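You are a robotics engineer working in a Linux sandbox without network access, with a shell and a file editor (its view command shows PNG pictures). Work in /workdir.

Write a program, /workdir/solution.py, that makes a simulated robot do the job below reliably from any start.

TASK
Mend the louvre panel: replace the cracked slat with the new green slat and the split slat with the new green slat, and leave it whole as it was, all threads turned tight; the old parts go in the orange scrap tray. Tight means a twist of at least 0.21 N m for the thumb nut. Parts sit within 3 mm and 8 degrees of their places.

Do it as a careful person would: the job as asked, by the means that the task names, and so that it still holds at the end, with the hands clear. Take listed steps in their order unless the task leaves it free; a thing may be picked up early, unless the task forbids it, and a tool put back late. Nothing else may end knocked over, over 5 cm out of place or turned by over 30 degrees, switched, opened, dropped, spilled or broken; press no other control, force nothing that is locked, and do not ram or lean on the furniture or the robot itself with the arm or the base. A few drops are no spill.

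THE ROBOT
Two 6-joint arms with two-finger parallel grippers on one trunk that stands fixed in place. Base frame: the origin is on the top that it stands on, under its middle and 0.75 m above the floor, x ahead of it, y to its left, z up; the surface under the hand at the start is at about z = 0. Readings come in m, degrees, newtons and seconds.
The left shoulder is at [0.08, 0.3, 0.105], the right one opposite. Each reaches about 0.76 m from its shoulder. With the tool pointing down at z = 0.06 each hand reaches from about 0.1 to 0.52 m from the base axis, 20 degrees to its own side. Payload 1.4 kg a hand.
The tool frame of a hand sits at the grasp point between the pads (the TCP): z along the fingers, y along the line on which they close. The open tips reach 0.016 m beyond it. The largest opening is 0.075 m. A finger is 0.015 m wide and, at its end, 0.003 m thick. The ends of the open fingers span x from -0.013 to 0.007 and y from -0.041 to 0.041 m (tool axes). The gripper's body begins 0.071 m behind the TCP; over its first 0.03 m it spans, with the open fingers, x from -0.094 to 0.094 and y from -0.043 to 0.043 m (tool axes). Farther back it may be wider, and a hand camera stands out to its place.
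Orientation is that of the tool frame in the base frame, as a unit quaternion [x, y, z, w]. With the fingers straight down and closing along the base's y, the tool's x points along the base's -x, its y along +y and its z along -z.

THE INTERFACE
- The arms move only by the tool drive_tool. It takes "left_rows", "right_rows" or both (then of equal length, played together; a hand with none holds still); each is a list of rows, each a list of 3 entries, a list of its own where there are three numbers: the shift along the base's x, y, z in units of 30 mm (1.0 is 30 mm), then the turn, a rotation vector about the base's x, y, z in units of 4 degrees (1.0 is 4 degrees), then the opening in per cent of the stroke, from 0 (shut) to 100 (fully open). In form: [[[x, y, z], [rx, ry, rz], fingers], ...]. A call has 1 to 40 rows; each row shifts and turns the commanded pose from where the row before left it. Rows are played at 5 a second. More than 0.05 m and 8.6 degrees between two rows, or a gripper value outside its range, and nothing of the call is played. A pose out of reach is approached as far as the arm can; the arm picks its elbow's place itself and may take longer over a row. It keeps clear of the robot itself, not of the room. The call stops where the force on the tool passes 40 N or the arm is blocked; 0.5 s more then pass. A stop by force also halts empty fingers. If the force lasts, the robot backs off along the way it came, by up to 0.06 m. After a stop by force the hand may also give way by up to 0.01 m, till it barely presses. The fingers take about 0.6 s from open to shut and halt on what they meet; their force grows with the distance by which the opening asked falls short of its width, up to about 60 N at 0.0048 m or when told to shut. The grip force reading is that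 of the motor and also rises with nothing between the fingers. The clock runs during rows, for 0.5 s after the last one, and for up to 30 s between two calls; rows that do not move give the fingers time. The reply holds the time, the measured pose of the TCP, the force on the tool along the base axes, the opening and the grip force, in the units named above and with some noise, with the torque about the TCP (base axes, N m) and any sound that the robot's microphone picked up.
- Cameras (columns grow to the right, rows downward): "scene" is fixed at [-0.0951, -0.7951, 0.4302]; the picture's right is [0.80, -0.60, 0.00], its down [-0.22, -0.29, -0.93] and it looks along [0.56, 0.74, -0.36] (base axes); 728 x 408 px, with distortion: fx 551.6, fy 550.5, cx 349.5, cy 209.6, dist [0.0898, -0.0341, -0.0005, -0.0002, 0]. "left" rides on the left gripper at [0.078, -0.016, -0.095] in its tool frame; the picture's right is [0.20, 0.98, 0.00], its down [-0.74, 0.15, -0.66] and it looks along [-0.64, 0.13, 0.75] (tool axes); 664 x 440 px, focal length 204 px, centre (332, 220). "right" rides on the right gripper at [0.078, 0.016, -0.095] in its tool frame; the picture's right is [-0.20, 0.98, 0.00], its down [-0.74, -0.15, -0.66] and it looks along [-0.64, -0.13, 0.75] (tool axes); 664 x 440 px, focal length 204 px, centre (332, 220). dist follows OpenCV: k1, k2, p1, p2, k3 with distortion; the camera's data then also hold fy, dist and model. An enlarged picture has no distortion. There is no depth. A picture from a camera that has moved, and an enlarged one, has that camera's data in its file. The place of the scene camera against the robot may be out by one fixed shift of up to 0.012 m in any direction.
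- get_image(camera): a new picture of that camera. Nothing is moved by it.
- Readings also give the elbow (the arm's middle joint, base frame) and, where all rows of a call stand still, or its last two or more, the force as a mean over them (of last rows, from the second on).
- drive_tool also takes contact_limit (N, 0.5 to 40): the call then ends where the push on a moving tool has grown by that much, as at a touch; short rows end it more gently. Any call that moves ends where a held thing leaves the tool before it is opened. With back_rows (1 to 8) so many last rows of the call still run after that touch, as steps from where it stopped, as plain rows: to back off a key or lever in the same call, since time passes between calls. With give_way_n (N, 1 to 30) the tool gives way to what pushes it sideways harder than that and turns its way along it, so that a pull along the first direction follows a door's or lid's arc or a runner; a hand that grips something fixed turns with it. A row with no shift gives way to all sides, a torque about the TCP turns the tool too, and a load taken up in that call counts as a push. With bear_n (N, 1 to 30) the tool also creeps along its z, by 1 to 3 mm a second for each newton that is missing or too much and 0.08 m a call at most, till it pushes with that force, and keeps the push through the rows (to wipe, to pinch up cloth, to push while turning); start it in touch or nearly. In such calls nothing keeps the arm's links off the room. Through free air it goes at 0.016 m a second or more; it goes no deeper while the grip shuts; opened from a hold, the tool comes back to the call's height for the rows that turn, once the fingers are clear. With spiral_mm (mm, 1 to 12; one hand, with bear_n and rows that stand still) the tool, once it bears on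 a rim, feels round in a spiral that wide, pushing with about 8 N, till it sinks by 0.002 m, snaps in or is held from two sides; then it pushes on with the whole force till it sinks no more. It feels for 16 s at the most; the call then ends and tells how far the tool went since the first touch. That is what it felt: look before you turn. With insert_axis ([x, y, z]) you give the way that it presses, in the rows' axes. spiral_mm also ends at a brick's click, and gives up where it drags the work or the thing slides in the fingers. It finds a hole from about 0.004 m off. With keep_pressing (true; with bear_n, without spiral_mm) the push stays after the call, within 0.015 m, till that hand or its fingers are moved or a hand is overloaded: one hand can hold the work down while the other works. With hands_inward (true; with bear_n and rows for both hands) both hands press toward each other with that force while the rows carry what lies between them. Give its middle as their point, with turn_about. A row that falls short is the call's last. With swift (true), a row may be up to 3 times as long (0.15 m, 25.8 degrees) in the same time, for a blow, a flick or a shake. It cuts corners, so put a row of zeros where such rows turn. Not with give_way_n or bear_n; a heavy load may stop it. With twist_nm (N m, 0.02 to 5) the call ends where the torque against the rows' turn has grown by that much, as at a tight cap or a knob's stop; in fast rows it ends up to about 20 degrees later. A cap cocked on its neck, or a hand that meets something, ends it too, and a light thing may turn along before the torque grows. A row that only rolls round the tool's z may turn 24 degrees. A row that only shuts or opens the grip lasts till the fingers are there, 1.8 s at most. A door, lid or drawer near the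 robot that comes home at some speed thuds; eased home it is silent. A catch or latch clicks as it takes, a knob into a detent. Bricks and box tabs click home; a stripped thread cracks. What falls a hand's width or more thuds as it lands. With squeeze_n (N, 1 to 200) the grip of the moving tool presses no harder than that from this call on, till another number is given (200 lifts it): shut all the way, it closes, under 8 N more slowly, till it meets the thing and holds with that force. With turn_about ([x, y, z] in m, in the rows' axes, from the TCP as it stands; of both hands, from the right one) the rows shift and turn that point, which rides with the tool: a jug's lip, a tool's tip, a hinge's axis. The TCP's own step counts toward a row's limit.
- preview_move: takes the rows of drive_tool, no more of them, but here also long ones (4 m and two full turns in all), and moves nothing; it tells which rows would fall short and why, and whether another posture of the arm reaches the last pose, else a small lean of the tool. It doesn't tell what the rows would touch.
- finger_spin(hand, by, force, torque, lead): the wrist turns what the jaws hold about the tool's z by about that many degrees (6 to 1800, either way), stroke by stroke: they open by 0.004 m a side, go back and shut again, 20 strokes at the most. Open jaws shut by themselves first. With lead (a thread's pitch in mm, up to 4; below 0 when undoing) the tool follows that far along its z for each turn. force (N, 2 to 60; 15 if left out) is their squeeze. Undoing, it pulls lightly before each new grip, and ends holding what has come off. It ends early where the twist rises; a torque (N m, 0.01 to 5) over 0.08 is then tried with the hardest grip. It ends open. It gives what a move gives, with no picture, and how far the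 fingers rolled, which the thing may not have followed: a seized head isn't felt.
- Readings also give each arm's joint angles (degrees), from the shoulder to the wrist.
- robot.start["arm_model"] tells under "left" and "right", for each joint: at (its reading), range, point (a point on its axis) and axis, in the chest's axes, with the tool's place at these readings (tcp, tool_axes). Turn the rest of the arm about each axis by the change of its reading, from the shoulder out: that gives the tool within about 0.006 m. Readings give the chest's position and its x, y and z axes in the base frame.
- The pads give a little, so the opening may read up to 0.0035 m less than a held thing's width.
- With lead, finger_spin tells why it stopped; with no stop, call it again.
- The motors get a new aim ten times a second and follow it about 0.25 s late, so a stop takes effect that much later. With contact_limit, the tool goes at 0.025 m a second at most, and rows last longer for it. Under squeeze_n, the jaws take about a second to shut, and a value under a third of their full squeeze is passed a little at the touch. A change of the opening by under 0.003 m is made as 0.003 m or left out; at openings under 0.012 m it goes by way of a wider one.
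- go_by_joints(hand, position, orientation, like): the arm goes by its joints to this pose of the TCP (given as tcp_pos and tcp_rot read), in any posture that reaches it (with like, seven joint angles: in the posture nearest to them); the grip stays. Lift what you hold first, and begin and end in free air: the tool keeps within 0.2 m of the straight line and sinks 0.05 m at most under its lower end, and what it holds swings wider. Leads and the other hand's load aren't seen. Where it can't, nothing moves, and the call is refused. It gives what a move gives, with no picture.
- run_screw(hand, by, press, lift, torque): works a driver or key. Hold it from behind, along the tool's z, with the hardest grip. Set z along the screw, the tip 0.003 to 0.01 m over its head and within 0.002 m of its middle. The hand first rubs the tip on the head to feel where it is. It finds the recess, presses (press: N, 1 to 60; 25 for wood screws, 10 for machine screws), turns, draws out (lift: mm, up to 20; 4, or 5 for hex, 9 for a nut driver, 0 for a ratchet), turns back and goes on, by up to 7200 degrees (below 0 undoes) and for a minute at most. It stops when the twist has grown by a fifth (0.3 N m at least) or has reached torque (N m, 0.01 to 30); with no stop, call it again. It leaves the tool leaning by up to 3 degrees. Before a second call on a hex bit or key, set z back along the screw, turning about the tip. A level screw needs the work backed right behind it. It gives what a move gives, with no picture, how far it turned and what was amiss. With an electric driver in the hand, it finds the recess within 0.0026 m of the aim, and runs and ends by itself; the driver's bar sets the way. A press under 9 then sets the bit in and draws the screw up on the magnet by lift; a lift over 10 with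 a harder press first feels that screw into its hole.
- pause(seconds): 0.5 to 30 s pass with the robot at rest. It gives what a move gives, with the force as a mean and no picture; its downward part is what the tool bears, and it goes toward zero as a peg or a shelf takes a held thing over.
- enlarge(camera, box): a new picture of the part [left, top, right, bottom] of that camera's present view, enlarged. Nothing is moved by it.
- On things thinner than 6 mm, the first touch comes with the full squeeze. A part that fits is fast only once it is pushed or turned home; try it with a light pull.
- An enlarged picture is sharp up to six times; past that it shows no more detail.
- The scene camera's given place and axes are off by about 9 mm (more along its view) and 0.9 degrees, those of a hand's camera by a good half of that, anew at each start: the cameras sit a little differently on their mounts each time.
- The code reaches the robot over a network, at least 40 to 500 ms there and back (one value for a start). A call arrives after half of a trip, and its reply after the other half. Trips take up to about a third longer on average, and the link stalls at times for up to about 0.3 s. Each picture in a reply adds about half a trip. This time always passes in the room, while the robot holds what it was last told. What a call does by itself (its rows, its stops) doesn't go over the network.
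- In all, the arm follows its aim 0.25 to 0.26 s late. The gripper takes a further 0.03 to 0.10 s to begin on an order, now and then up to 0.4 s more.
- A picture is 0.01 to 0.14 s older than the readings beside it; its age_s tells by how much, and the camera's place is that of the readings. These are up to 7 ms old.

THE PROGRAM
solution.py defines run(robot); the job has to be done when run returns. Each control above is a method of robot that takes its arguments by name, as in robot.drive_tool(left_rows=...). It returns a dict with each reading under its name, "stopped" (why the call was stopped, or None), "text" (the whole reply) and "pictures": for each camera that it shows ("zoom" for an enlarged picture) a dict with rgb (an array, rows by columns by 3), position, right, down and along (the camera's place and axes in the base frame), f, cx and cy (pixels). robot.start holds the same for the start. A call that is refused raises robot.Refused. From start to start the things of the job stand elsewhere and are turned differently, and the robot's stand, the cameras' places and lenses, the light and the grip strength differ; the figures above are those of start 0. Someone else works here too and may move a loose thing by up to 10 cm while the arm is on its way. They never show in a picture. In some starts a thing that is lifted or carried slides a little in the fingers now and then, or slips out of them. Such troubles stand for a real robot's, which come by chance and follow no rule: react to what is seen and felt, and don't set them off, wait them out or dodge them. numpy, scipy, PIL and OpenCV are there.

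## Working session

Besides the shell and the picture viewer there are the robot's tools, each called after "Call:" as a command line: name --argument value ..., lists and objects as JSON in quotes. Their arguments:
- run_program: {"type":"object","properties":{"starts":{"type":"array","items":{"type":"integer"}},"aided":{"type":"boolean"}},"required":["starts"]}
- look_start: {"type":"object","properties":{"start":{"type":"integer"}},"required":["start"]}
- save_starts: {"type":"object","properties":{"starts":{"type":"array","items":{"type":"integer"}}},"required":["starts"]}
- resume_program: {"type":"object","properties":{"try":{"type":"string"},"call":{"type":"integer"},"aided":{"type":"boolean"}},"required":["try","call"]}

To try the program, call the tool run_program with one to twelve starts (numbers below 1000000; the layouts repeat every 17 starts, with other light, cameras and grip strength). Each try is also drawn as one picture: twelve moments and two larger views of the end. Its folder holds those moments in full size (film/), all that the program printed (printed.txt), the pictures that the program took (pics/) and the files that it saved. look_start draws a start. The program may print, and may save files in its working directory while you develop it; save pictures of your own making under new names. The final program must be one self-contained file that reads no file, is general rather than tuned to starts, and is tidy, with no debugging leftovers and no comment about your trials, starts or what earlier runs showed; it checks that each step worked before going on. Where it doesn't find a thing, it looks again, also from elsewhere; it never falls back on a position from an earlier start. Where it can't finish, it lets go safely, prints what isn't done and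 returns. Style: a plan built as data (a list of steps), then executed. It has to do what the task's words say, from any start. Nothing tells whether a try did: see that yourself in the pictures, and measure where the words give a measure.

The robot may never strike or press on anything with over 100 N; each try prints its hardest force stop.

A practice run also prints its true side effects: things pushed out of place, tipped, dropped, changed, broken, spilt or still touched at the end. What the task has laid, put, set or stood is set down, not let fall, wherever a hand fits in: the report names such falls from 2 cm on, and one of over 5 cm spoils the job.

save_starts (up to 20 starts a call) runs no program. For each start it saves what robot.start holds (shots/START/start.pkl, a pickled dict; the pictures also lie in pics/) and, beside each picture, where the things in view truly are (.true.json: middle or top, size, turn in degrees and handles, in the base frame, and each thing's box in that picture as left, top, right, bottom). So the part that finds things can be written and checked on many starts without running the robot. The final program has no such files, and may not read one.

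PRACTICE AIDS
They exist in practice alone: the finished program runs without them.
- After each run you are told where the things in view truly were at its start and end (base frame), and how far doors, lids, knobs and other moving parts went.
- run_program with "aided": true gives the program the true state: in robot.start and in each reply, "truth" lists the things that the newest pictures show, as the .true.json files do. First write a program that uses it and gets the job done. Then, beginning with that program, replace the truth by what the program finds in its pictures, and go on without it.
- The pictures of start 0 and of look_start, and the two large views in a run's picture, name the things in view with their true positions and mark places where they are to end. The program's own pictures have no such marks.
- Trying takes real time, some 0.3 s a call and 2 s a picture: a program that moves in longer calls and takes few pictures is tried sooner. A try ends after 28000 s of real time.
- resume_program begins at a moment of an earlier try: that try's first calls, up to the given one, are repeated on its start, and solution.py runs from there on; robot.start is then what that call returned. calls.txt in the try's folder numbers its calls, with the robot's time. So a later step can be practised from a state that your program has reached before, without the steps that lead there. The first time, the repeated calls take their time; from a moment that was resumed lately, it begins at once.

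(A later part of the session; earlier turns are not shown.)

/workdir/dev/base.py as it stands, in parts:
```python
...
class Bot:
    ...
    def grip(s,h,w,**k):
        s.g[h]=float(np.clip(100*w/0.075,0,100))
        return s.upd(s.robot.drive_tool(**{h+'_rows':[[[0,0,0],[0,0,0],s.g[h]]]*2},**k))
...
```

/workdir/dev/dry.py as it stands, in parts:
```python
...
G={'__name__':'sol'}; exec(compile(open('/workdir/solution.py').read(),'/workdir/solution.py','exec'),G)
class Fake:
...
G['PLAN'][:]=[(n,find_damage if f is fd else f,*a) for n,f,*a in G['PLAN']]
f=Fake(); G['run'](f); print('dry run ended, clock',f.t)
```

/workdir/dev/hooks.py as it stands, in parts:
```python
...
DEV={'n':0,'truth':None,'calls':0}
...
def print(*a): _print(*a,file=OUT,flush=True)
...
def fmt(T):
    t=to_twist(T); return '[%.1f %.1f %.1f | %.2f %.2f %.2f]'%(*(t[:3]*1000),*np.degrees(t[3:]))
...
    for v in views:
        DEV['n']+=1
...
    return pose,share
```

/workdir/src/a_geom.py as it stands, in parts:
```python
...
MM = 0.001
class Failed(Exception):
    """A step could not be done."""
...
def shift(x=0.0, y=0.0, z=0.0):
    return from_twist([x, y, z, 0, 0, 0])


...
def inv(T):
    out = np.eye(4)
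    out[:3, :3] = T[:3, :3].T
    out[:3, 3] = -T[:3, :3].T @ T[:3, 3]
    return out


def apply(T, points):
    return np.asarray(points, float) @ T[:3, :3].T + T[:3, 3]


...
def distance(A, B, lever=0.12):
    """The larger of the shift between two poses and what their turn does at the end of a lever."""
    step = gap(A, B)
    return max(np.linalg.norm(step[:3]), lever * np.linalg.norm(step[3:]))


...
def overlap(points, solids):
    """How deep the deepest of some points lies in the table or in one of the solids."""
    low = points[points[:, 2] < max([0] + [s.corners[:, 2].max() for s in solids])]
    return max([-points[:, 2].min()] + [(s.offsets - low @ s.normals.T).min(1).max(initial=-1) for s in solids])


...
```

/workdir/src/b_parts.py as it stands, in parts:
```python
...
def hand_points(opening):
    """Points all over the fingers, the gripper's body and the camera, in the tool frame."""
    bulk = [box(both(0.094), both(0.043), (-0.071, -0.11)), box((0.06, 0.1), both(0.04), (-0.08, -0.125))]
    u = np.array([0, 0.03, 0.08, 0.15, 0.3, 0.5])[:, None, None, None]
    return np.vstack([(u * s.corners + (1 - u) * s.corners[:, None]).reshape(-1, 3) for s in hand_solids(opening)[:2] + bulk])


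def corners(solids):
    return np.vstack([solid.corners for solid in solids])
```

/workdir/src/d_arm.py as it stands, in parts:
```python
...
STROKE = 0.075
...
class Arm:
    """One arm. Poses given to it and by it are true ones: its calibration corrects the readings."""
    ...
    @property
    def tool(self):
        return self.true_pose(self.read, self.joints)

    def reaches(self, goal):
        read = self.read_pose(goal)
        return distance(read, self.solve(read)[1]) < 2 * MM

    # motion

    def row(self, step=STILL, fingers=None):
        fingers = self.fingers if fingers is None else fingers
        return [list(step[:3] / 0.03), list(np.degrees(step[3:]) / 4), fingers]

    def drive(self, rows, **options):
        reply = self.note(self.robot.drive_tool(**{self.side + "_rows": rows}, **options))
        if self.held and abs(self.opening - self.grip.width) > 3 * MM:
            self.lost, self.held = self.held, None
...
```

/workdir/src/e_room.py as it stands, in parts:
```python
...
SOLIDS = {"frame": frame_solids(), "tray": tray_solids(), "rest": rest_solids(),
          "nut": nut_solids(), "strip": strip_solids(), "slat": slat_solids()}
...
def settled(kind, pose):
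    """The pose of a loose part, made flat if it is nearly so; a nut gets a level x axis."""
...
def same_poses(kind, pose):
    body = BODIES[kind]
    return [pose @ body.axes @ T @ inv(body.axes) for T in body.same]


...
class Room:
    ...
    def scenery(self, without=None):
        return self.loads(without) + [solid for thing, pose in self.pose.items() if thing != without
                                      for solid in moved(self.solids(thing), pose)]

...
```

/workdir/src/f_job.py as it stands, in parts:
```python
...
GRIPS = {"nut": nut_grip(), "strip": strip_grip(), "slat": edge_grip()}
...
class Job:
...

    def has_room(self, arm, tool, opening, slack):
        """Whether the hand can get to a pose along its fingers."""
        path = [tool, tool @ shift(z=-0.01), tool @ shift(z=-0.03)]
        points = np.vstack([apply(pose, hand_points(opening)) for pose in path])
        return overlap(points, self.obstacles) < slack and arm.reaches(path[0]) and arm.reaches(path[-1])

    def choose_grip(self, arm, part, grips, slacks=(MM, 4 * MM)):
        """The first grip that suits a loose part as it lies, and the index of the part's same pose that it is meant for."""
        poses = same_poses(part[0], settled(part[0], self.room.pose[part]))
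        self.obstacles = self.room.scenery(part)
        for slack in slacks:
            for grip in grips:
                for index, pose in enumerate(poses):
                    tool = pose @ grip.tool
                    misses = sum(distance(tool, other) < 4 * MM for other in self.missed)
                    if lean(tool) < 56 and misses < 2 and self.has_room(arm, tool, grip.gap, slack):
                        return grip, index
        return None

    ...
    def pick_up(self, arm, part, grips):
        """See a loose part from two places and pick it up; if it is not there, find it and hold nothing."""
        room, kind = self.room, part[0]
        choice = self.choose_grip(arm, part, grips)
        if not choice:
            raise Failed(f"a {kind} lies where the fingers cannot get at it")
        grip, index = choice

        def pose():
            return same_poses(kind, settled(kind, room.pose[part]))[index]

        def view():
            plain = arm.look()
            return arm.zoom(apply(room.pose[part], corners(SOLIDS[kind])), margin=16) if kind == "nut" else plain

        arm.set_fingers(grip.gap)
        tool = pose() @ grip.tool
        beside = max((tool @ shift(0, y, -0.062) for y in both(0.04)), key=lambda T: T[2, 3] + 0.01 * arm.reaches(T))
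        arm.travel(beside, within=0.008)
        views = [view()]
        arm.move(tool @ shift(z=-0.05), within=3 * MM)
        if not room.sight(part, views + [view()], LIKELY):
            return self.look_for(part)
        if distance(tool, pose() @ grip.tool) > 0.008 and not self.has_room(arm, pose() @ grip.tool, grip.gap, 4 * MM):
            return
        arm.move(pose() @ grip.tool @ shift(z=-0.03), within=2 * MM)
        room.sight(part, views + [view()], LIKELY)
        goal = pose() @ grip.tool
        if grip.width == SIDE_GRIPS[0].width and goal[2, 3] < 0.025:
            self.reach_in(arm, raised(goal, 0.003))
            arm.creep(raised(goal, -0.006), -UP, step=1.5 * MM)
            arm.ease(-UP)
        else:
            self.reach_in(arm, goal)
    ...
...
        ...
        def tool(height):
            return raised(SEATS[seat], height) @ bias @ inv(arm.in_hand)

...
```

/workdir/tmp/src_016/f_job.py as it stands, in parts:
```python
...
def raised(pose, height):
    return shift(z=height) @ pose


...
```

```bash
        on_rest = part in NEW_SLATS and distance(room.pose[part], room.pose[REST] @ SLOTS[NEW_SLATS.index(part)]) < 0.02
        if on_rest and not room.sight(REST, [room.survey(self.left, *room.pose[REST][:2, 3])]):
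            return room.find_rest(room.pose[REST][:2, 3])
        room.astray[part] = room.pose.pop(part)
        room.locate(part)

    def take_out(self, part):
        """Take a strip or a slat out of the frame."""
        arm, grip = self.right, GRIPS[part[0]]
        place = SEATS[part] @ grip.tool
        arm.set_fingers(grip.gap)
        self.hover(place @ shift(z=-0.05))
        arm.move(self.frame @ place @ shift(z=-0.028), within=2 * MM)
        self.room.sight(FRAME, [arm.look()])
        self.reach_in(arm, self.frame @ place)
        self.close_on(arm, part, self.frame @ SEATS[part], grip)
        self.lift(arm, 0.04)

    def fetch(self, part):
        """Get a part into the right hand with the grip that it goes into the frame with."""
        arm, kind = self.right, part[0]
        for _ in range(9):
            if part in self.room.seated:
                self.unscrew(part) if kind == "nut" else self.take_out(part)
            elif self.choose_grip(arm, part, [GRIPS[kind]]):
                self.pick_up(arm, part, [GRIPS[kind]])
            elif part in NEW_SLATS:
                self.fetch_left(part, SIDE_GRIPS)
                self.put_away(self.left)
            else:
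                self.shift_fallen(part)
            if arm.held:
                return
        raise Failed(f"a {kind} cannot be got hold of")

    def fetch_left(self, slat, grips):
        """Get a slat into the left hand; the right one lays it down for that where needed."""
        for _ in range(6):
            if slat in self.room.seated:
                self.take_out(slat)
                self.put_away(self.right)
            elif self.room.pose[slat][1, 3] > -0.03 and self.choose_grip(self.left, slat, grips):
                self.pick_up(self.left, slat, grips)
            else:
                self.shift_fallen(slat)
            if self.left.held:
                return
        raise Failed("the left hand cannot get hold of a slat")

    def shift_fallen(self, part):
        """Pick a part up as it lies, and lay it down better."""
        grips = ANY_GRIPS[part[0]]
        arm = self.right if part[0] != "slat" or self.choose_grip(self.right, part, grips) else self.left
        turning = part[0] == "nut" and tilt(self.room.pose[part]) > 60
        spot = self.turning_spot(part) if turning else self.spot_for(part)
        self.pick_up(arm, part, grips)
        if arm.held:
            self.lay_down(arm, spot @ LOOKS[part[0]].pose)
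            self.look_for(part)

    def inspect_hold(self, arm):
        """See in close pictures how the held part lies in the fingers."""
        kind, plain = arm.held[0], arm.look()
        in_hand = from_twist(to_twist(arm.in_hand @ arm.grip.tool) * PAD_PLANE) @ inv(arm.grip.tool)
        window = [(-0.105, 0, 0), (-0.02, 0, 0)] if kind == "slat" else apply(shift(z=0.0098), corners(SOLIDS["nut"][:1]) - (0, 0, 0.0098))
        views = [arm.zoom(apply(arm.tool @ in_hand, window))] + [plain] * (kind != "nut")
        tool, solids, others = views[0].tool, moved(SOLIDS[kind], in_hand), self.room.scenery(arm.held)
        pose, share = fit(views, solids, tool, (3, 0.3, 5, 0.1, 0.3 if kind == "nut" else 1.5, 0.3), others)
        if share < SURE:
            sought = seek(views, solids, LOOKS[kind].tell, [tool], (7, 0.3, 5, 0.1, 5, 0.3), others)
            pose, share = max((pose, share), (sought[0], sought[1] - 0.1), key=lambda found: found[1])
        print("DEV in hand", fmt(arm.in_hand @ arm.grip.tool), "->", fmt(inv(tool) @ pose @ in_hand @ arm.grip.tool), "%.2f" % share)
        if share > LIKELY:
            arm.in_hand = inv(tool) @ pose @ in_hand

    # letting go

    def let_go(self, arm, back):
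        """Open the fingers and draw them back along their length."""
        arm.held = None
        arm.set_fingers(min(arm.grip.gap, arm.grip.width + 0.011))
        arm.pull(-back * arm.tool[:3, 2])

    def lay_down(self, arm, pose):
        """Lower the held part until it touches, as near to a pose as the hand can lean, and let it tip the rest."""
        part, axes = arm.held, BODIES[arm.held[0]].axes
        points = corners(SOLIDS[part[0]])
        rolled = [pose @ axes @ turn(x=roll) @ inv(axes) for roll in sorted(range(-180, 180, 2), key=abs)]
        held = min(rolled, key=lambda T: max(lean(T @ inv(arm.in_hand)), MOST_LEAN + 3 * (part[0] == "slat")))
        foot = points[apply(held, points)[:, 2].argmin()]
        if held is not rolled[0] and pose[2, 3] < REST_Z - 0.005:
            held = shift(*(apply(pose, foot) - apply(held, foot))) @ held
            held = raised(held, apply(pose, points)[:, 2].min() - apply(held, foot)[2])
        goal = held @ inv(arm.in_hand)
        arm.travel(raised(goal, 0.014), within=3 * MM)
        touched = arm.creep(raised(goal, -0.012), -UP, step=3 * MM)
        print("DEV set down", touched, fmt6(gap(goal, arm.tool)), arm.force, arm.torque)
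        arm.ease(-UP)
        self.room.pose[part] = shift(*(arm.tool - goal)[:3, 3]) @ pose
        self.let_go(arm, 0.04)

    def find_spot(self, footprint, wishes, room, usable):
        for dy in (0, -0.08, 0.08):
            for wish in wishes:
                self.room.survey(self.right, wish[0, 3] - 0.05, wish[1, 3] + dy)
                spot = self.room.free_spot(footprint, wish, room, usable)
                print("DEV spot", None if spot is None else fmt(spot))
                if spot is not None:
                    return spot
        raise Failed("there is no free place on the table")

    def spot_for(self, part):
        """A bare place where the right hand can lay a part; all slats share one that the left hand reaches too."""
        kind, side = part
        key = kind if kind == "slat" else part
        if key not in self.spots:
            if kind == "slat":
                footprint, wish, tool = (0.09, 0.036), level(self.frame) @ shift(-0.02, 0.2), shift(0, 0.008, 0.0185)
            elif kind == "strip":
                footprint, wish, tool = FOOTPRINTS[kind], flat(0.27, -0.42 + 0.035 * side), shift()
            else:
                near, far = level(self.frame) @ shift(-0.155, 0.04), flat(0.46, -0.39, heading(self.frame))
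                footprint, wish, tool = (0.02, 0.02), near if side == NEAR else far, shift()
            tools = [raised(tool @ GRIPS[kind].tool, height) for height in (0, 0.06)]
            self.spots[key] = self.find_spot(footprint, [wish], 0.025, lambda spot: all(self.right.reaches(spot @ T) for T in tools))
        return self.spots[key]

    def turning_spot(self, nut):
        """A bare place where the hand can lean to both sides, to turn a nut over by way of its rim."""
        def usable(spot):
            tools = [spot @ shift(z=0.014) @ turn(x=roll) @ flat(0, 0, 90, 0.012) @ DOWN for roll in both(MOST_LEAN)]
            self.obstacles = self.room.scenery(nut)
            return all(self.has_room(self.right, tool, GRIPS["nut"].gap, 0) for tool in tools)

        if ("turning", nut) not in self.spots:
            wishes = [flat(0.17, -0.12), flat(0.2, 0.03, -90), flat(0.44, -0.41, -30)]
            self.spots["turning", nut] = self.find_spot((0.03, 0.02), wishes, 0.02, usable)
        return self.spots["turning", nut]

    def put_away(self, arm):
        """Lay the held part where it waits: a new slat on the rest, anything else on its spot on the table."""
        part, room = arm.held, self.room
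        proper = arm.grip is GRIPS[part[0]]
        if part in NEW_SLATS and proper == (arm is self.right):
            arm.travel(raised(room.pose[REST] @ shift(y=0.1) @ inv(arm.in_hand), 0.1), within=0.01)
            room.sight(REST, [arm.look()])
            return self.lay_down(arm, level(room.pose[REST]) @ SLOTS[0])
        pose = self.spot_for(part) @ LOOKS[part[0]].pose
        if proper and part[0] != "slat":
            if part[0] == "nut":
                arm.move(at_height(arm.tool, CARRYING_HEIGHT), within=0.01)
                arm.move(self.nut_corner(part[1], pose), within=0.01, pace=0.015)
                arm.move(at_height(pose @ arm.grip.tool, CARRYING_HEIGHT), within=0.01, pace=0.015)
            else:
                self.swing_strip()
            arm.travel(raised(pose @ arm.grip.tool, 0.02))
            self.inspect_hold(arm)
        self.lay_down(arm, pose)

    def put_in(self, seat, lead_in, rests_at, slack, bias=shift()):
        """Lower the held part from lead_in above its seat until it rests, feeling round where it catches."""
        arm, room, part = self.right, self.room, self.right.held

        def tool(height):
            return raised(SEATS[seat], height) @ bias @ inv(arm.in_hand)

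        def height():
            print("DEV seat", fmt(inv(self.frame @ SEATS[seat]) @ arm.tool @ arm.in_hand), arm.force, arm.torque)
            return (inv(self.frame @ SEATS[seat]) @ arm.tool @ arm.in_hand)[2, 3]

        for _ in range(3):
            if seat[0] == "slat":
                arm.travel(level(self.frame) @ shift(-0.03, 0.19, 0.08) @ inv(arm.in_hand), within=0.02)
                self.inspect_hold(arm)
            self.hover(tool(lead_in + 0.012))
            self.inspect_hold(arm)
            arm.move(self.frame @ tool(lead_in + 0.008), within=2 * MM)
            room.sight(FRAME, [arm.look()])
            arm.creep(self.frame @ tool(lead_in), -UP, step=4 * MM)
            bottom = self.frame @ tool(rests_at - 0.006)
            arm.creep(bottom, -UP)
            for radius in (1.5, 2.5, 3.5, 3.5):
                if height() < rests_at + 2 * MM:
                    break
                arm.wiggle(radius * MM, 0.3 * radius)
                if arm.force[2] < 4:
                    arm.creep(bottom, -UP, steer=False)
            if height() < rests_at + slack:
                arm.ease(-UP)
                room.pose[part] = raised(self.frame @ SEATS[seat], rests_at)
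                self.let_go(arm, 0.04)
                return self.confirm_seat(part, seat)
            self.lift(arm, lead_in + 0.01 - height())
        raise Failed(f"a {seat[0]} does not go into its seat")

    def confirm_seat(self, part, seat):
        """See that a part that was let go sits in its seat."""
        arm, room, kind = self.right, self.room, part[0]
        place, view = inv(self.frame) @ room.pose[part], arm.look()
        room.sight(FRAME, [view])
        room.pose[part] = self.frame @ place
        if kind == "nut":
            view = arm.zoom(apply(room.pose[part], corners(SOLIDS[kind])))
        pose, share = fit([view], SOLIDS[kind], room.pose[part], (2, 2, 1, 1, 0.5, 1), room.scenery(part))
        print("DEV confirm", part, fmt(inv(room.pose[part]) @ pose), "%.2f" % share)
        if share > FAINT and room.sits_in(seat, pose):
            room.pose[part] = pose
            room.note_if_seated(part)
        else:
            self.look_for(part)
        if seat not in room.seated:
            raise Failed(f"a {kind} does not sit in its seat")

    # after trouble

    def back_off(self):
        """Note what has slipped, and draw empty hands out of wherever they are."""
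        for arm in (self.right, self.left):
            if arm.lost:
                self.room.astray[arm.lost], arm.lost = arm.tool @ arm.in_hand, None
            if not arm.held and arm.tool[2, 3] < CLEAR:
                if arm.fingers == 0:
                    arm.set_fingers(arm.opening + 0.011)
                arm.pull(-0.04 * arm.tool[:3, 2])

    def take_stock(self):
        """Get back to empty hands and known places."""
        self.back_off()
        for arm in (self.right, self.left):
            if arm.held:
                self.put_away(arm)
        for part in list(self.room.astray):
            self.room.arm_for(self.room.astray[part]).set_fingers(STROKE)
            self.room.locate(part)

    def give_up(self):
        """Set down whatever is held, let go, and take the hands away."""
        for arm in (self.right, self.left):
            for action in (self.put_away, self.lower_and_open):
                with suppress(Failed, arm.robot.Refused):
                    if arm.held:
                        action(arm)
        with suppress(Failed, self.right.robot.Refused):
            self.back_off()
            self.clear_hands()

    def lower_and_open(self, arm):
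        arm.creep(at_height(arm.tool, 0), -UP, step=5 * MM, steer=False)
        arm.ease(-UP)
        self.let_go(arm, 0.04)

    # nuts

    def over_stud(self, side, height, yaw):
        return self.frame @ SEATS["nut", side] @ flat(0, 0, yaw, TURNING_HEIGHT + height) @ DOWN

    def follow_frame(self, side):
        """The frame creeps while a nut is turned."""
        screen = cylinder(side * STUD_X, 0, 0.016, (STRIP_TOP, 0.06), HAND).moved(self.frame)
        pose, share = fit([self.right.look()], self.room.solids(FRAME), level(self.frame), (5, 5, 3, 1, 1, 3), [screen])
        if share > FAINT:
            self.room.pose[FRAME] = pose

    def stroke_rows(self, side, height, yaws, home, count):
        """Go to the nut; return the rows that turn it, drawing the frame back toward home."""
        arm = self.right
        self.follow_frame(side)
        arm.move(self.over_stud(side, height, yaws[0]), within=1.5 * MM, pace=5 * MM)
        draw = (home - self.frame @ SEATS["nut", side])[:2, 3]
        draw = np.r_[draw * min(1, 2 * MM / (np.linalg.norm(draw) + 1e-9)), PITCH * (yaws[1] - yaws[0]) / 360]
        path = [shift(*(u * draw)) @ self.over_stud(side, height, yaws[0] + u * (yaws[1] - yaws[0]))
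                for u in np.linspace(0, 1, count + 1)]
        return arm.rows_through(path, 0)

    def turn_back(self, side, height, yaw):
        """Open the fingers and turn them round the nut."""
        arm = self.right
        path = [self.over_stud(side, height, a) for a in np.linspace(self.hand_yaw(), yaw, 9)]
        if arm.drive([arm.row(), *arm.rows_through(path, arm.fingers), arm.row()], swift=True)["stopped"]:
            raise Failed("the hand was stopped beside a nut")

    def hand_yaw(self):
        return (heading(inv(self.frame) @ self.right.tool @ inv(DOWN)) + 135) % 360 - 135

    def nut_corner(self, side, spot):
        """Nuts go along their strip and never across the louvres, where a fall would lose them."""
        y = np.clip((inv(self.frame) @ spot)[1, 3], -0.18, 0.18)
        return level(self.frame) @ flat(side * STUD_X, y, 90, CARRYING_HEIGHT) @ DOWN

    def unscrew(self, nut):
        """Turn a nut off its stud and lift it."""
        arm, side, grip = self.right, nut[1], GRIPS["nut"]
        arm.set_fingers(grip.gap)
        self.hover(SEATS[nut] @ flat(0, 0, LOOSEN[0], 0.048) @ DOWN)
        home, shut = self.frame @ SEATS[nut], arm.row(fingers=0)
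        strokes = 0 if nut in self.unscrewed else round(2 * THREAD / PITCH) + 1
        for _ in range(6):
            for left in range(strokes, 0, -1):
                height = THREAD - (left - 1) * PITCH / 2
                rows = self.stroke_rows(side, height, LOOSEN, home, 10)
                if height <= 0:
                    rows = [arm.row(HOLD_DOWN, 0), shut, *rows, arm.row(-HOLD_DOWN, 0)]
                arm.drive([shut, *rows, shut], swift=True)
                self.turn_back(side, height, LOOSEN[0] if left > 1 else 90)
            self.follow_frame(side)
            arm.move(self.over_stud(side, THREAD, 90), pace=5 * MM)
            loose = raised(self.frame @ SEATS[nut], THREAD)
            arm.move(loose @ grip.tool, within=MM, pace=5 * MM)
            self.close_on(arm, nut, loose, grip)
            self.unscrewed.add(nut)
            if not arm.pull(0.013 * UP, limit=5):
                return
            arm.held, strokes = None, 2
            self.room.seated.add(nut)
            arm.set_fingers(grip.gap)
            self.turn_back(side, THREAD, LOOSEN[0])
        raise Failed("a nut does not come off")

    def put_on_nut(self, side):
        arm, nut = self.right, ("nut", side)
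        if nut not in self.room.seated:
            self.fetch(nut)
            self.inspect_hold(arm)
            arm.move(at_height(arm.tool, CARRYING_HEIGHT + 0.003), within=0.005)
            for corner in (self.nut_corner(side, arm.tool), self.nut_corner(side, self.frame)):
                arm.move(raised(corner, 0.003), within=0.008, pace=0.015)
            self.put_in(nut, STUD_TOP - STRIP_TOP + 2 * MM, THREAD, 2.5 * MM)

    def twist_home(self, side, height):
        """Turn the gripped nut on in small steps, holding the frame down through it; tell whether it has got tight."""
        arm, twists = self.right, [0, 0]
        arm.drive([arm.row(HOLD_DOWN, 0), arm.row(fingers=0)])
        while np.mean(twists[-2:]) < TIGHT and len(twists) < 30:
            yaw = self.hand_yaw()
            if yaw < TIGHTEN[1] - 5 or (len(twists) > 6 and np.mean(twists[-3:]) < 0.08):
                break
            arm.drive(arm.rows_through([self.over_stud(side, height, a) for a in (yaw, yaw - 2)], 0) + [arm.row(fingers=0)] * 3)
            print("DEV tighten %.1f" % self.hand_yaw(), arm.force, arm.torque, DEV["truth"] and arm.look() and truth("frame") or [], truth("nut"))
            twists.append(arm.torque[2])
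        arm.drive([arm.row(-HOLD_DOWN, 0), arm.row(fingers=0)])
        return np.mean(twists[-2:]) >= TIGHT

    def tighten_nut(self, side):
        arm, nut = self.right, ("nut", side)
        arm.set_fingers(GRIPS["nut"].gap)
        self.hover(SEATS[nut] @ flat(0, 0, TIGHTEN[0], 0.055) @ DOWN)
        home, shut = self.frame @ SEATS[nut], arm.row(fingers=0)
        for count in range(22):
            height = max(THREAD - count * PITCH / 2, 0)
            stopped = arm.drive([shut, *self.stroke_rows(side, height, TIGHTEN, home, 30), shut], twist_nm=0.12)["stopped"]
            print("DEV stroke", count, "%.1f" % self.hand_yaw(), arm.torque, truth("nut"))
            if stopped and self.twist_home(side, height):
                arm.set_fingers(GRIPS["nut"].gap)
                arm.pull(0.04 * UP)
                return
            self.turn_back(side, height, TIGHTEN[0])
        raise Failed("a nut does not get tight")

    # strips and slats

    def take_off(self, part):
        """Take a nut or a strip off the frame and lay it on the table."""
        spot, room = self.spot_for(part), self.room
        if part in room.seated or distance(room.pose[part], spot, lever=0) > 0.03:
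            self.fetch(part)
            self.put_away(self.right)

    def swing_strip(self):
        """A strip is turned a quarter round between the frame and its spot, where it has room to swing."""
        self.right.travel(flat(0.3, -0.27, 45, CLEAR) @ DOWN, within=0.02)

    def put_on_strip(self, side):
        strip = ("strip", side)
        if strip not in self.room.seated:
            self.fetch(strip)
            self.inspect_hold(self.right)
            self.swing_strip()
            self.put_in(strip, STUD_TOP - RAIL_TOP + 2 * MM, 0, 2.5 * MM, shift(y=-side * 0.4 * MM))

    def in_tray(self, slat):
        if slat not in self.room.pose:
            return False
        ends = apply(inv(level(self.room.pose[TRAY])) @ self.room.pose[slat], [(x, 0, 0) for x in both(0.08)])
        return (np.abs(ends) < (*FOOTPRINTS["tray"], 0.03)).all()

    def scrap_slat(self, k):
        """The right hand takes a damaged slat out and lays it down; the left one lays it in the tray."""
        arm, room, slat = self.left, self.room, self.damaged[k]
        if slat in room.seated:
            self.spots.pop("slat", None)
            self.spot_for(slat)
        if not self.in_tray(slat):
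            self.fetch_left(slat, ANY_GRIPS["slat"])
            room.approach(arm, TRAY, lambda tray: flat(tray[0, 3] - 0.05, tray[1, 3] - 0.18, 0, 0.14) @ DOWN, within=0.01)
            self.lay_down(arm, level(room.pose[TRAY]) @ shift(0, 0.03 - 0.06 * k, TRAY_FLOOR) @ LOOKS["slat"].pose)
            if not room.sight(slat, [arm.look()]):
                self.look_for(slat)
            if not self.in_tray(slat):
                raise Failed("an old slat is not in the tray")
        room.pose["slat", f"old {k}"] = room.pose.pop(slat)

    def put_in_slat(self, k):
        if self.damaged[k] not in self.room.seated:
            self.fetch(NEW_SLATS[k])
            self.put_in(self.damaged[k], 0.028, 0, 6 * MM)

    def clear_hands(self):
        self.right.go_home()
        self.left.go_home()
E
cat > src/g_plan.py <<'E'


PLAN = [
    ("calibrate the right arm", Job.calibrate_right),
    ("find the damaged slats", Job.find_damage),
    ("calibrate the left arm", Job.calibrate_left),
    ("find the new slats and the tray", Job.find_supplies),
    ("take off the near nut", Job.take_off, ("nut", NEAR)),
    ("take off the far nut", Job.take_off, ("nut", FAR)),
    ("take off the near strip", Job.take_off, ("strip", NEAR)),
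    ("take off the far strip", Job.take_off, ("strip", FAR)),
    ("lay the first damaged slat in the tray", Job.scrap_slat, 0),
    ("put in the first new slat", Job.put_in_slat, 0),
    ("lay the second damaged slat in the tray", Job.scrap_slat, 1),
    ("put in the second new slat", Job.put_in_slat, 1),
    ("put on the far strip", Job.put_on_strip, FAR),
    ("put on the near strip", Job.put_on_strip, NEAR),
    ("put on the far nut", Job.put_on_nut, FAR),
    ("tighten the far nut", Job.tighten_nut, FAR),
    ("put on the near nut", Job.put_on_nut, NEAR),
    ("tighten the near nut", Job.tighten_nut, NEAR),
    ("take the hands away", Job.clear_hands),
]
ATTEMPTS = 6


def carry_out(job, robot, name, step, *arguments):
    """Do one step of the plan, again where it goes wrong; tell whether it got done."""
    for attempt in range(ATTEMPTS):
        try:
            if attempt:
                job.take_stock()
            step(job, *arguments)
            return True
        except (Failed, robot.Refused) as trouble:
            print(f"While trying to {name}: {trouble}.")
    return False


def run(robot):
    job = Job(robot)
    for number, step in enumerate(PLAN):
        if not carry_out(job, robot, *step):
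            job.give_up()
            print("Not done:", "; ".join(name for name, *_ in PLAN[number:]))
            return
    print("The panel is mended.")
E
sed -i 's/^from collections import namedtuple/from collections import namedtuple\nfrom contextlib import suppress/' src/a_geom.py
cat > dev/run.py <<'E'
import base64,traceback
KEEP=('errors','mount','given_mount','fingers','base')
def _dump(job,k):
    st={'step':k,'job':{n:v for n,v in job.__dict__.items() if n not in('right','left','room','obstacles')},'room':{n:v for n,v in job.room.__dict__.items() if n not in('right','left')},
        'arms':{s:{n:v for n,v in getattr(job,s).__dict__.items() if n in KEEP} for s in('right','left')}}
    pickle.dump(st,open('state_%04d.pkl'%DEV['calls'],'wb'))
def _trace(cls,*names):
    for n in names:
        def w(self,*a,_f=getattr(cls,n),_n=n,**k):
            print('>',_n,*[x.side if isinstance(x,Arm) else x for x in a if isinstance(x,(Arm,str)) or isinstance(x,tuple) and isinstance(x[0],str)],'#%d'%DEV['calls'])
            r=_f(self,*a,**k)
            if _n=='choose_grip': print('  grip',r and (fmt(r[0].tool@DOWN),r[0].gap,r[1]),'part',fmt(self.room.pose[a[1]]))
            if _n=='locate': print('  located',a[0],a[0] in self.pose and fmt(self.pose[a[0]]),'in frame',a[0] in self.pose and fmt(inv(self.pose[FRAME])@self.pose[a[0]]),truth(a[0][0])[:0])
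            return r
        setattr(cls,n,w)
_trace(Job,'choose_grip','pick_up','look_for','take_out','shift_fallen','put_away','put_in','lay_down','unscrew'); _trace(Room,'locate','find')
def run(robot):
    robot=Spy(robot); job=Job(robot); first=0; t0=time.time(); DEV['job']=job
    if RESUME:
        DEV['calls']=RESUME[0]; st=pickle.loads(base64.b64decode(RESUME[1])); first=st['step']; job.__dict__.update(st['job']); job.room.__dict__.update(st['room'])
        for s in st['arms']: getattr(job,s).__dict__.update(st['arms'][s])
    for k,(name,step,*args) in list(enumerate(PLAN))[first:LAST]:
        _dump(job,k); DEV['step']=k; print('=== step %d %s: call %d, clock %.0f, real %.0f'%(k,name,DEV['calls'],DEV['clock'],time.time()-t0))
        for attempt in range(ATTEMPTS):
            try:
                if attempt: job.take_stock()
                step(job,*args); break
            except (Failed,robot.Refused) as e:
                print('TROUBLE',e,'#%d'%DEV['calls']); _print(k,str(e)[:60],DEV['calls'])
        else:
            print('FAILED'); _print('FAILED',name); job.give_up(); return
    _dump(job,k+1); print('=== end: call %d, clock %.0f, real %.0f'%(DEV['calls'],DEV['clock'],time.time()-t0))
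    print({k:fmt(v) for k,v in job.room.pose.items()})
E
python3 - <<'E'
p='/workdir/dev/hooks.py'; s=open(p).read()
s=s[:s.index('def whole(')]
s=s.replace("pickle.dump(d,open","d['astray']=dict(DEV['job'].room.astray); pickle.dump(d,open")
s=s.replace("    if DEV.get('quiet'): return pose,share\n","    if DEV.get('quiet'): return pose,share\n")
s+='''_seek=seek
def seek(views,solids,tell,guesses,spread,others):
    DEV['quiet']=True; pose,share=_seek(views,solids,tell,guesses,spread,others); DEV['quiet']=False
    pickle.dump(([v.n for v in views],[s.__dict__ for s in solids],tell.__name__,guesses,spread,[s.__dict__ for s in others],pose),open('s%04d.pkl'%views[-1].n,'wb'))
    for v in views:
        DEV['n']+=1
        cv2.imwrite('f%04d_%03d_seek.jpg'%(v.n,DEV['n']),overlay(v,solids,pose,others)[...,::-1],[1,85])
    return pose,share
'''
open(p,'w').write(s)
p='/workdir/dev/dry.py'; s=open(p).read()
s=s.replace("P={('frame',0):flat(.354,-.163,7),('tray',0):flat(.326,.365,-2),('slat','new 0'):flat(.318,.15,-14,.03),('slat','new 1'):flat(.333,.21,-14,.03)}","P={('frame',0):flat(.354,-.163,7),('tray',0):flat(.326,.365,-2),('slat','new 1'):flat(.318,.15,-14,.03),('slat','new 0'):flat(.333,.21,-14,.03)}")
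s=s.replace("[0,0,.35 if s.tight","[0,0,.4 if s.tight")
s=s.replace("if f>0: a.opening=f*.075/100; a.pre=a.opening; s.tight=False","if f>0: a.opening=f*.075/100; a.pre=a.opening; s.tight=False")
s=s.replace("{16:.005,60:.042}","{16:.005,60:.042,52:.042}")
open(p,'w').write(s)
E
python3 mk.py && time python3 dev/dry.py; grep -vE "^   fit|DEV (stroke|seat)" tmp/dry/out.txt | cut -c1-150 | head -120
```

```text
8 a slat lies where the fingers cannot get at it 316
8 a slat lies where the fingers cannot get at it 317
8 a slat lies where the fingers cannot get at it 318
8 a slat lies where the fingers cannot get at it 318
8 a slat lies where the fingers cannot get at it 318
8 a slat lies where the fingers cannot get at it 318
FAILED lay the first damaged slat in the tray
dry run ended, clock 466.19999999998726
=== step 0 calibrate the right arm: call 0, clock 0, real 0
DEV 8 1.7132752653518736e-13 [0. 0. 0. 0. 0. 0. 0. 0. 0. 0. 0. 0.] [0.0 0.0 0.0 | 0.00 0.00 0.00]
=== step 1 find the damaged slats: call 21, clock 30, real 2
DEV [1.    1.    1.    1.    0.842 0.16 ]
DEV [1.    1.    1.    0.086 0.036 0.066]
DEV [0.846 0.998 1.    1.    1.    1.   ]
=== step 2 calibrate the left arm: call 27, clock 35, real 2
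DEV 6 1.5058452493104963e-13 [0. 0. 0. 0. 0. 0. 0. 0. 0. 0. 0. 0.] [0.0 0.0 0.0 | 0.00 0.00 0.00]
=== step 3 find the new slats and the tray: call 44, clock 58, real 4
> find left ('tray', 0) #44
> find left ('slat', 'new 0') #46
> find left ('slat', 'new 1') #48
=== step 4 take off the near nut: call 50, clock 65, real 5
DEV spot [196.0 -144.0 0.0 | 0.00 0.00 7.00]
> unscrew ('nut', -1) #53
DEV gripped [0.0 -0.0 -0.0 | -0.00 0.00 -0.00] 0.0275
> put_away right #114
DEV in hand [0.0 0.0 -0.0 | 0.00 0.00 0.00] -> [0.0 -0.0 -0.0 | 0.00 0.00 0.00] 0.90
> lay_down right #120
DEV set down False [0.0 0.0 -12.0 | 0.00 -0.00 -0.00] [0 0 0] [0 0 0]
=== step 5 take off the far nut: call 133, clock 193, real 7
DEV spot [460.0 -428.0 0.0 | 0.00 0.00 7.00]
> unscrew ('nut', 1) #136
DEV gripped [-0.0 0.0 0.0 | -0.00 0.00 0.00] 0.0275
> put_away right #197
DEV in hand [-0.0 0.0 0.0 | 0.00 0.00 0.00] -> [-0.0 -0.0 0.0 | 0.00 0.00 -0.00] 0.90
> lay_down right #203
DEV set down False [0.0 -0.0 -12.0 | -0.00 0.00 0.00] [0 0 0] [0 0 0]
=== step 6 take off the near strip: call 216, clock 325, real 10
DEV spot [268.0 -456.0 0.0 | 0.00 0.00 0.00]
> take_out ('strip', -1) #219
DEV gripped [0.0 -0.0 0.0 | -0.00 -0.00 -0.00] 0.0275
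> put_away right #232
DEV in hand [0.0 0.0 0.0 | 0.00 0.00 0.00] -> [0.0 0.0 0.0 | 0.00 0.00 0.00] 0.90
> lay_down right #237
DEV set down False [-0.0 0.0 -12.0 | -0.00 0.00 -0.00] [0 0 0] [0 0 0]
=== step 7 take off the far strip: call 250, clock 369, real 10
DEV spot [232.0 -404.0 0.0 | 0.00 0.00 0.00]
> take_out ('strip', 1) #253
DEV gripped [-0.0 0.0 0.0 | 0.00 0.00 -0.00] 0.0275
> put_away right #266
DEV in hand [-0.0 0.0 0.0 | 0.00 0.00 0.00] -> [-0.0 -0.0 0.0 | 0.00 0.00 0.00] 0.90
> lay_down right #271
DEV set down False [-0.0 -0.0 -12.0 | 0.00 0.00 0.00] [0 0 0] [0 0 0]
=== step 8 lay the first damaged slat in the tray: call 284, clock 412, real 11
DEV spot [272.0 36.0 0.0 | 0.00 0.00 7.00]
> take_out ('slat', 4) #287
DEV gripped [0.0 0.0 0.0 | 0.00 -0.00 0.00] 0.005
> put_away right #301
> lay_down right #301
DEV set down False [-0.0 -0.0 -12.0 | 0.00 -0.00 -0.00] [0 0 0] [0 0 0]
> choose_grip left ('slat', 4) #316
  grip None part [272.0 36.0 -4.5 | 49.94 3.05 6.55]
> shift_fallen ('slat', 4) #316
> choose_grip right ('slat', 4) #316
  grip None part [272.0 36.0 -4.5 | 49.94 3.05 6.55]
> pick_up left ('slat', 4) #316
> choose_grip left ('slat', 4) #316
  grip None part [272.0 36.0 -4.5 | 49.94 3.05 6.55]
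TROUBLE a slat lies where the fingers cannot get at it #316
> choose_grip left ('slat', 4) #317
  grip None part [272.0 36.0 -4.5 | 49.94 3.05 6.55]
> shift_fallen ('slat', 4) #317
> choose_grip right ('slat', 4) #317
  grip None part [272.0 36.0 -4.5 | 49.94 3.05 6.55]
> pick_up left ('slat', 4) #317
> choose_grip left ('slat', 4) #317
  grip None part [272.0 36.0 -4.5 | 49.94 3.05 6.55]
TROUBLE a slat lies where the fingers cannot get at it #317
> choose_grip left ('slat', 4) #318
  grip None part [272.0 36.0 -4.5 | 49.94 3.05 6.55]
> shift_fallen ('slat', 4) #318
> choose_grip right ('slat', 4) #318
  grip None part [272.0 36.0 -4.5 | 49.94 3.05 6.55]
> pick_up left ('slat', 4) #318
> choose_grip left ('slat', 4) #318
  grip None part [272.0 36.0 -4.5 | 49.94 3.05 6.55]
TROUBLE a slat lies where the fingers cannot get at it #318
> choose_grip left ('slat', 4) #318
  grip None part [272.0 36.0 -4.5 | 49.94 3.05 6.55]
> shift_fallen ('slat', 4) #318
> choose_grip right ('slat', 4) #318
  grip None part [272.0 36.0 -4.5 | 49.94 3.05 6.55]
> pick_up left ('slat', 4) #318
> choose_grip left ('slat', 4) #318
  grip None part [272.0 36.0 -4.5 | 49.94 3.05 6.55]
TROUBLE a slat lies where the fingers cannot get at it #318
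> choose_grip left ('slat', 4) #318
  grip None part [272.0 36.0 -4.5 | 49.94 3.05 6.55]
> shift_fallen ('slat', 4) #318
> choose_grip right ('slat', 4) #318
  grip None part [272.0 36.0 -4.5 | 49.94 3.05 6.55]
> pick_up left ('slat', 4) #318
> choose_grip left ('slat', 4) #318
  grip None part [272.0 36.0 -4.5 | 49.94 3.05 6.55]
TROUBLE a slat lies where the fingers cannot get at it #318
> choose_grip left ('slat', 4) #318
  grip None part [272.0 36.0 -4.5 | 49.94 3.05 6.55]
> shift_fallen ('slat', 4) #318
> choose_grip right ('slat', 4) #318
  grip None part [272.0 36.0 -4.5 | 49.94 3.05 6.55]
> pick_up left ('slat', 4) #318
> choose_grip left ('slat', 4) #318
  grip None part [272.0 36.0 -4.5 | 49.94 3.05 6.55]
TROUBLE a slat lies where the fingers cannot get at it #318
FAILED
real	0m17.363s
user	0m20.671s
sys	0m0.354s
```

```bash
cd /workdir; python3 - <<'E'
p='src/f_job.py'; s=open(p).read()
s=s.replace('''        poses = same_poses(part[0], settled(part[0], self.room.pose[part]))
        self.obstacles = self.room.scenery(part)
''','''        pose = settled(part[0], self.room.pose[part])
        poses = same_poses(part[0], raised(pose, max(0, -apply(pose, corners(SOLIDS[part[0]]))[:, 2].min())))
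        obstacles = self.room.scenery(part)
''')
s=s.replace("self.has_room(arm, tool, grip.gap, slack):","arm.has_room(tool, grip.gap, obstacles, slack):")
s=s.replace('''    def has_room(self, arm, tool, opening, slack):
        """Whether the hand can get to a pose along its fingers."""
        path = [tool, tool @ shift(z=-0.01), tool @ shift(z=-0.03)]
        points = np.vstack([apply(pose, hand_points(opening)) for pose in path])
        return overlap(points, self.obstacles) < slack and arm.reaches(path[0]) and arm.reaches(path[-1])

''','')
s=s.replace('''        if not choice:
            raise Failed(f"a {kind} lies where the fingers cannot get at it")
''','''        if not choice:
            room.astray[part] = room.pose.pop(part)
            raise Failed(f"a {kind} lies where the fingers cannot get at it")
''')
s=s.replace('''        if distance(tool, pose() @ grip.tool) > 0.008 and not self.has_room(arm, pose() @ grip.tool, grip.gap, 4 * MM):
            return
''','''        if distance(tool, pose() @ grip.tool) > 0.008 and not self.choose_grip(arm, part, [grip]):
            return
''')
s=s.replace('''            self.obstacles = self.room.scenery(nut)
            return all(self.has_room(self.right, tool, GRIPS["nut"].gap, 0) for tool in tools)''','''            return all(self.right.has_room(tool, GRIPS["nut"].gap, self.room.scenery(nut), 0) for tool in tools)''')
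s=s.replace("self.room.pose[part] = shift(*(arm.tool - goal)[:3, 3]) @ pose","self.room.pose[part] = shift(*(arm.tool - goal)[:2, 3]) @ pose")
s=s.replace("            self.spots[key] = self.find_spot(footprint, [wish], 0.025, lambda spot: all(self.right.reaches(spot @ T) for T in tools))",
"            room = {\"slat\": 0.03, \"strip\": 0.02, \"nut\": 0.025}[kind]\n            self.spots[key] = self.find_spot(footprint, [wish], room, lambda spot: all(self.right.reaches(spot @ T) for T in tools))")
s=s.replace("def choose_grip(self, arm, part, grips, slacks=(MM, 4 * MM)):","def choose_grip(self, arm, part, grips):").replace("for slack in slacks:","for slack in (MM, 4 * MM):")
s=s.replace('''apply(shift(z=0.0098), corners(SOLIDS["nut"][:1]) - (0, 0, 0.0098))''','''corners(SOLIDS["nut"][:1])''')
open(p,'w').write(s)
p='src/d_arm.py'; s=open(p).read()
s=s.replace('''    # motion
''','''    def has_room(self, goal, opening, obstacles, slack):
        """Whether the hand can get to a pose along its fingers."""
        path = [goal, goal @ shift(z=-0.01), goal @ shift(z=-0.03)]
        points = np.vstack([apply(pose, hand_points(opening)) for pose in path])
        return overlap(points, obstacles) < slack and self.reaches(path[0]) and self.reaches(path[-1])

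    # motion
''')
open(p,'w').write(s)
E
cat > dev/drops.py <<'E'
# practice only: open the fingers on the way, to try the recovery
_drive=Arm.drive
DROP={'rng':None,'left':None,'key':None,'count':{}}
DROP_P=0.45; DROP_SHARE=0.7
def _dropping(self,rows,**options):
    if DROP['rng'] is None:
        st=self.robot.start; DROP['rng']=np.random.default_rng(int(abs(st['left_tcp_pos'][0])*1e4+abs(st['right_tcp_pos'][2])*1e7+abs(st['left_tcp_pos'][2])*1e9))
        DROP['on']=DROP['rng'].random()<DROP_SHARE; print('DROPS',DROP['on']); _print('drops',DROP['on'])
    rng=DROP['rng']
    if not self.held:
        if DROP['key'] and DROP['key'][0]==self.side: DROP['key']=None
    elif DROP['on']:
        if DROP['key'] is None:
            DROP['key']=(self.side,self.held); k=(DEV['step'],self.side)
            DROP['left']=rng.integers(4,{'nut':34,'strip':48,'slat':50}[self.held[0]]) if rng.random()<DROP_P and k not in DROP['count'] else 1e9
            DROP['count'][k]=1
        if len(rows)>=4 and len(rows)!=21:
            if DROP['left']<len(rows):
                n=max(1,int(DROP['left'])); DROP['left']=1e9; held,self.held=self.held,None
                _drive(self,rows[:n]+[self.row(fingers=100*(self.opening+.008)/STROKE)]*4)
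                self.held=held; print('DROPPED',held,fmt(self.tool@self.in_hand),'in frame',fmt(inv(DEV['job'].frame)@self.tool@self.in_hand),'#%d'%DEV['calls'])
                self.opening=0
                if DEV.get('dry'): DEV['dry']()
                return _drive(self,[self.row()]*2)
            DROP['left']-=len(rows)
    return _drive(self,rows,**options)
Arm.drive=_dropping
E
python3 - <<'E'
p='/workdir/dev/dry.py'; s=open(p).read()
s=s.replace("f=Fake(); G['run'](f)","""def seek(views,solids,tell,guesses,spread,others):
    if np.random.rand()<.1: real_seek(views,solids,tell,guesses[:1],spread,others)
    g=guesses[np.random.randint(len(guesses)) if np.random.rand()<.5 else 0]
    z=G['apply'](g,G['corners'](solids))[:,2].min(); onf=abs(g[0,3]-.354)<.1 and abs(g[1,3]+.163)<.15
    return G['raised'](g,-z+.04*onf),.9
real_seek=G['seek']; G['seek']=seek
def gone():
    for a in f.arms.values(): a.pre=.001
G['DEV']['dry']=gone
if len(sys.argv)>1: G['DROP'].update(rng=np.random.default_rng(int(sys.argv[1])),on=True); G['DROP_P']=.9
f=Fake(); G['run'](f)""").replace("{16:.005,60:.042,52:.042}","{1:0,22:.009,16:.005,60:.042,52:.042}")
open(p,'w').write(s)
E
python3 mk.py dev/drops.py && time python3 dev/dry.py 1; grep -vE "^   fit|DEV (stroke|seat|in hand|set down|gripped|tighten)" tmp/dry/out.txt | cut -c1-130 | sed -n '14,400p' | grep -E "===|TROUB|DROP|located|FAIL|grip None" | head -70
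```

```text
10 a slat slipped out of the fingers 469
11 a slat slipped out of the fingers 498
11 a slat slipped out of the fingers 537
12 a strip slipped out of the fingers 657
13 a strip slipped out of the fingers 732
16 a nut slipped out of the fingers 908
dry run ended, clock 1211.9000000000917
=== step 5 take off the far nut: call 133, clock 193, real 7
=== step 6 take off the near strip: call 216, clock 325, real 10
=== step 7 take off the far strip: call 250, clock 369, real 10
=== step 8 lay the first damaged slat in the tray: call 284, clock 412, real 11
=== step 9 put in the first new slat: call 359, clock 513, real 12
=== step 10 lay the second damaged slat in the tray: call 406, clock 567, real 13
DROPPED ('slat', 1) [325.0 335.0 69.5 | 49.99 -0.87 -1.87] in frame [31.9 497.8 69.5 | 49.89 -3.93 -8.42] #468
TROUBLE a slat slipped out of the fingers #469
  located ('slat', 1) [325.0 335.0 19.0 | -74.99 1.31 -1.71] in frame [31.9 497.8 19.0 | -74.84 5.89 -7.68] []
=== step 11 put in the second new slat: call 481, clock 664, real 14
DROPPED ('slat', 'new 1') [318.0 150.0 66.0 | -0.00 -0.00 -14.00] in frame [2.4 315.1 66.0 | -0.00 -0.00 -21.00] #497
TROUBLE a slat slipped out of the fingers #498
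  located ('slat', 'new 1') [318.0 150.0 7.7 | 49.74 -6.11 -13.10] in frame [2.4 315.1 7.7 | 49.42 -9.16 -19.64] []
  grip None part [318.0 150.0 7.7 | 49.74 -6.11 -13.10]
DROPPED ('slat', 'new 1') [349.7 276.7 99.2 | 2.50 -3.01 -10.65] in frame [49.4 436.9 99.2 | 2.32 -3.17 -17.65] #536
TROUBLE a slat slipped out of the fingers #537
  located ('slat', 'new 1') [349.7 276.7 7.7 | 49.85 -4.68 -10.03] in frame [49.4 436.9 7.7 | 49.59 -7.73 -16.58] []
  grip None part [349.7 276.7 7.7 | 49.85 -4.68 -10.03]
=== step 12 put on the far strip: call 634, clock 844, real 17
DROPPED ('strip', 1) [410.1 -178.5 76.2 | 0.00 -0.00 84.00] in frame [53.8 -22.2 76.2 | 0.00 -0.00 77.00] #656
TROUBLE a strip slipped out of the fingers #657
  located ('strip', 1) [410.1 -178.5 40.0 | 0.00 0.00 84.00] in frame [53.8 -22.2 40.0 | 0.00 0.00 77.00] []
=== step 13 put on the near strip: call 710, clock 925, real 18
DROPPED ('strip', -1) [289.1 -358.4 76.2 | 0.00 -0.00 22.50] in frame [-88.2 -186.0 76.2 | 0.00 -0.00 15.50] #731
TROUBLE a strip slipped out of the fingers #732
  located ('strip', -1) [287.2 -353.8 14.5 | 88.74 17.65 17.65] in frame [-89.6 -181.2 14.5 | 89.40 12.17 12.17] []
  grip None part [287.2 -353.8 14.5 | 88.74 17.65 17.65]
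  located ('strip', -1) [268.0 -456.0 0.0 | 0.00 0.00 0.00] in frame [-121.1 -280.3 0.0 | 0.00 0.00 -7.00] []
=== step 14 put on the far nut: call 827, clock 1047, real 19
=== step 15 tighten the far nut: call 871, clock 1091, real 19
=== step 16 put on the near nut: call 883, clock 1113, real 20
DROPPED ('nut', -1) [261.6 -148.7 59.0 | 0.00 -0.00 7.00] in frame [-90.0 25.4 59.0 | 0.00 -0.00 0.00] #907
TROUBLE a nut slipped out of the fingers #908
  located ('nut', -1) [261.6 -148.7 40.0 | 0.00 0.00 7.00] in frame [-90.0 25.4 40.0 | 0.00 0.00 0.00] []
=== step 17 tighten the near nut: call 962, clock 1187, real 21
=== step 18 take the hands away: call 974, clock 1209, real 21
=== end: call 975, clock 1212, real 21
real	0m21.448s
user	0m25.407s
sys	0m0.427s
```

```bash
cd /workdir; for s in 2 3 4 5; do python3 dev/dry.py $s 2>&1 | tail -4; done
```

```text
11 a slat slipped out of the fingers 986
12 a strip slipped out of the fingers 1102
13 a strip slipped out of the fingers 1182
dry run ended, clock 1640.2000000001567
5 there is no free place on the table 913
5 there is no free place on the table 919
FAILED take off the far nut
dry run ended, clock 2351.900000000049
7 a strip slipped out of the fingers 268
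8 a slat slipped out of the fingers 416
13 a strip slipped out of the fingers 697
dry run ended, clock 1087.9000000000726
13 a strip slipped out of the fingers 880
14 a nut slipped out of the fingers 958
16 a nut slipped out of the fingers 1091
dry run ended, clock 1408.6000000001216
```

```bash
cd /workdir; python3 dev/dry.py 3 >/dev/null 2>&1; grep -E "===|TROUB|DROP|located|FAIL|grip |spot" tmp/dry/out.txt | cut -c1-150 | sed -n '5,30p'
```

```text
=== step 4 take off the near nut: call 50, clock 65, real 5
DEV spot [196.0 -144.0 0.0 | 0.00 0.00 7.00]
DROPPED ('nut', -1) [247.2 -137.7 56.0 | 0.00 0.00 7.00] in frame [-102.9 38.1 56.0 | -0.00 -0.00 -0.00] #117
TROUBLE a nut slipped out of the fingers #118
  located ('nut', -1) [247.2 -137.7 0.0 | 0.00 0.00 7.00] in frame [-102.9 38.1 0.0 | 0.00 0.00 -0.00] []
> choose_grip right ('nut', -1) #130
  grip None part [247.2 -137.7 0.0 | 0.00 0.00 7.00]
> choose_grip right ('nut', -1) #130
  grip None part [247.2 -137.7 0.0 | 0.00 0.00 7.00]
TROUBLE a nut lies where the fingers cannot get at it #130
  located ('nut', -1) [247.2 -137.7 0.0 | 0.00 0.00 7.00] in frame [-102.9 38.1 0.0 | 0.00 0.00 -0.00] []
> choose_grip right ('nut', -1) #140
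  grip None part [247.2 -137.7 0.0 | 0.00 0.00 7.00]
> choose_grip right ('nut', -1) #140
  grip None part [247.2 -137.7 0.0 | 0.00 0.00 7.00]
TROUBLE a nut lies where the fingers cannot get at it #140
  located ('nut', -1) [247.2 -137.7 0.0 | 0.00 0.00 7.00] in frame [-102.9 38.1 0.0 | 0.00 0.00 -0.00] []
> choose_grip right ('nut', -1) #150
  grip None part [247.2 -137.7 0.0 | 0.00 0.00 7.00]
> choose_grip right ('nut', -1) #150
  grip None part [247.2 -137.7 0.0 | 0.00 0.00 7.00]
TROUBLE a nut lies where the fingers cannot get at it #150
  located ('nut', -1) [247.2 -137.7 0.0 | 0.00 0.00 7.00] in frame [-102.9 38.1 0.0 | 0.00 0.00 -0.00] []
> choose_grip right ('nut', -1) #160
  grip None part [247.2 -137.7 0.0 | 0.00 0.00 7.00]
> choose_grip right ('nut', -1) #160
```

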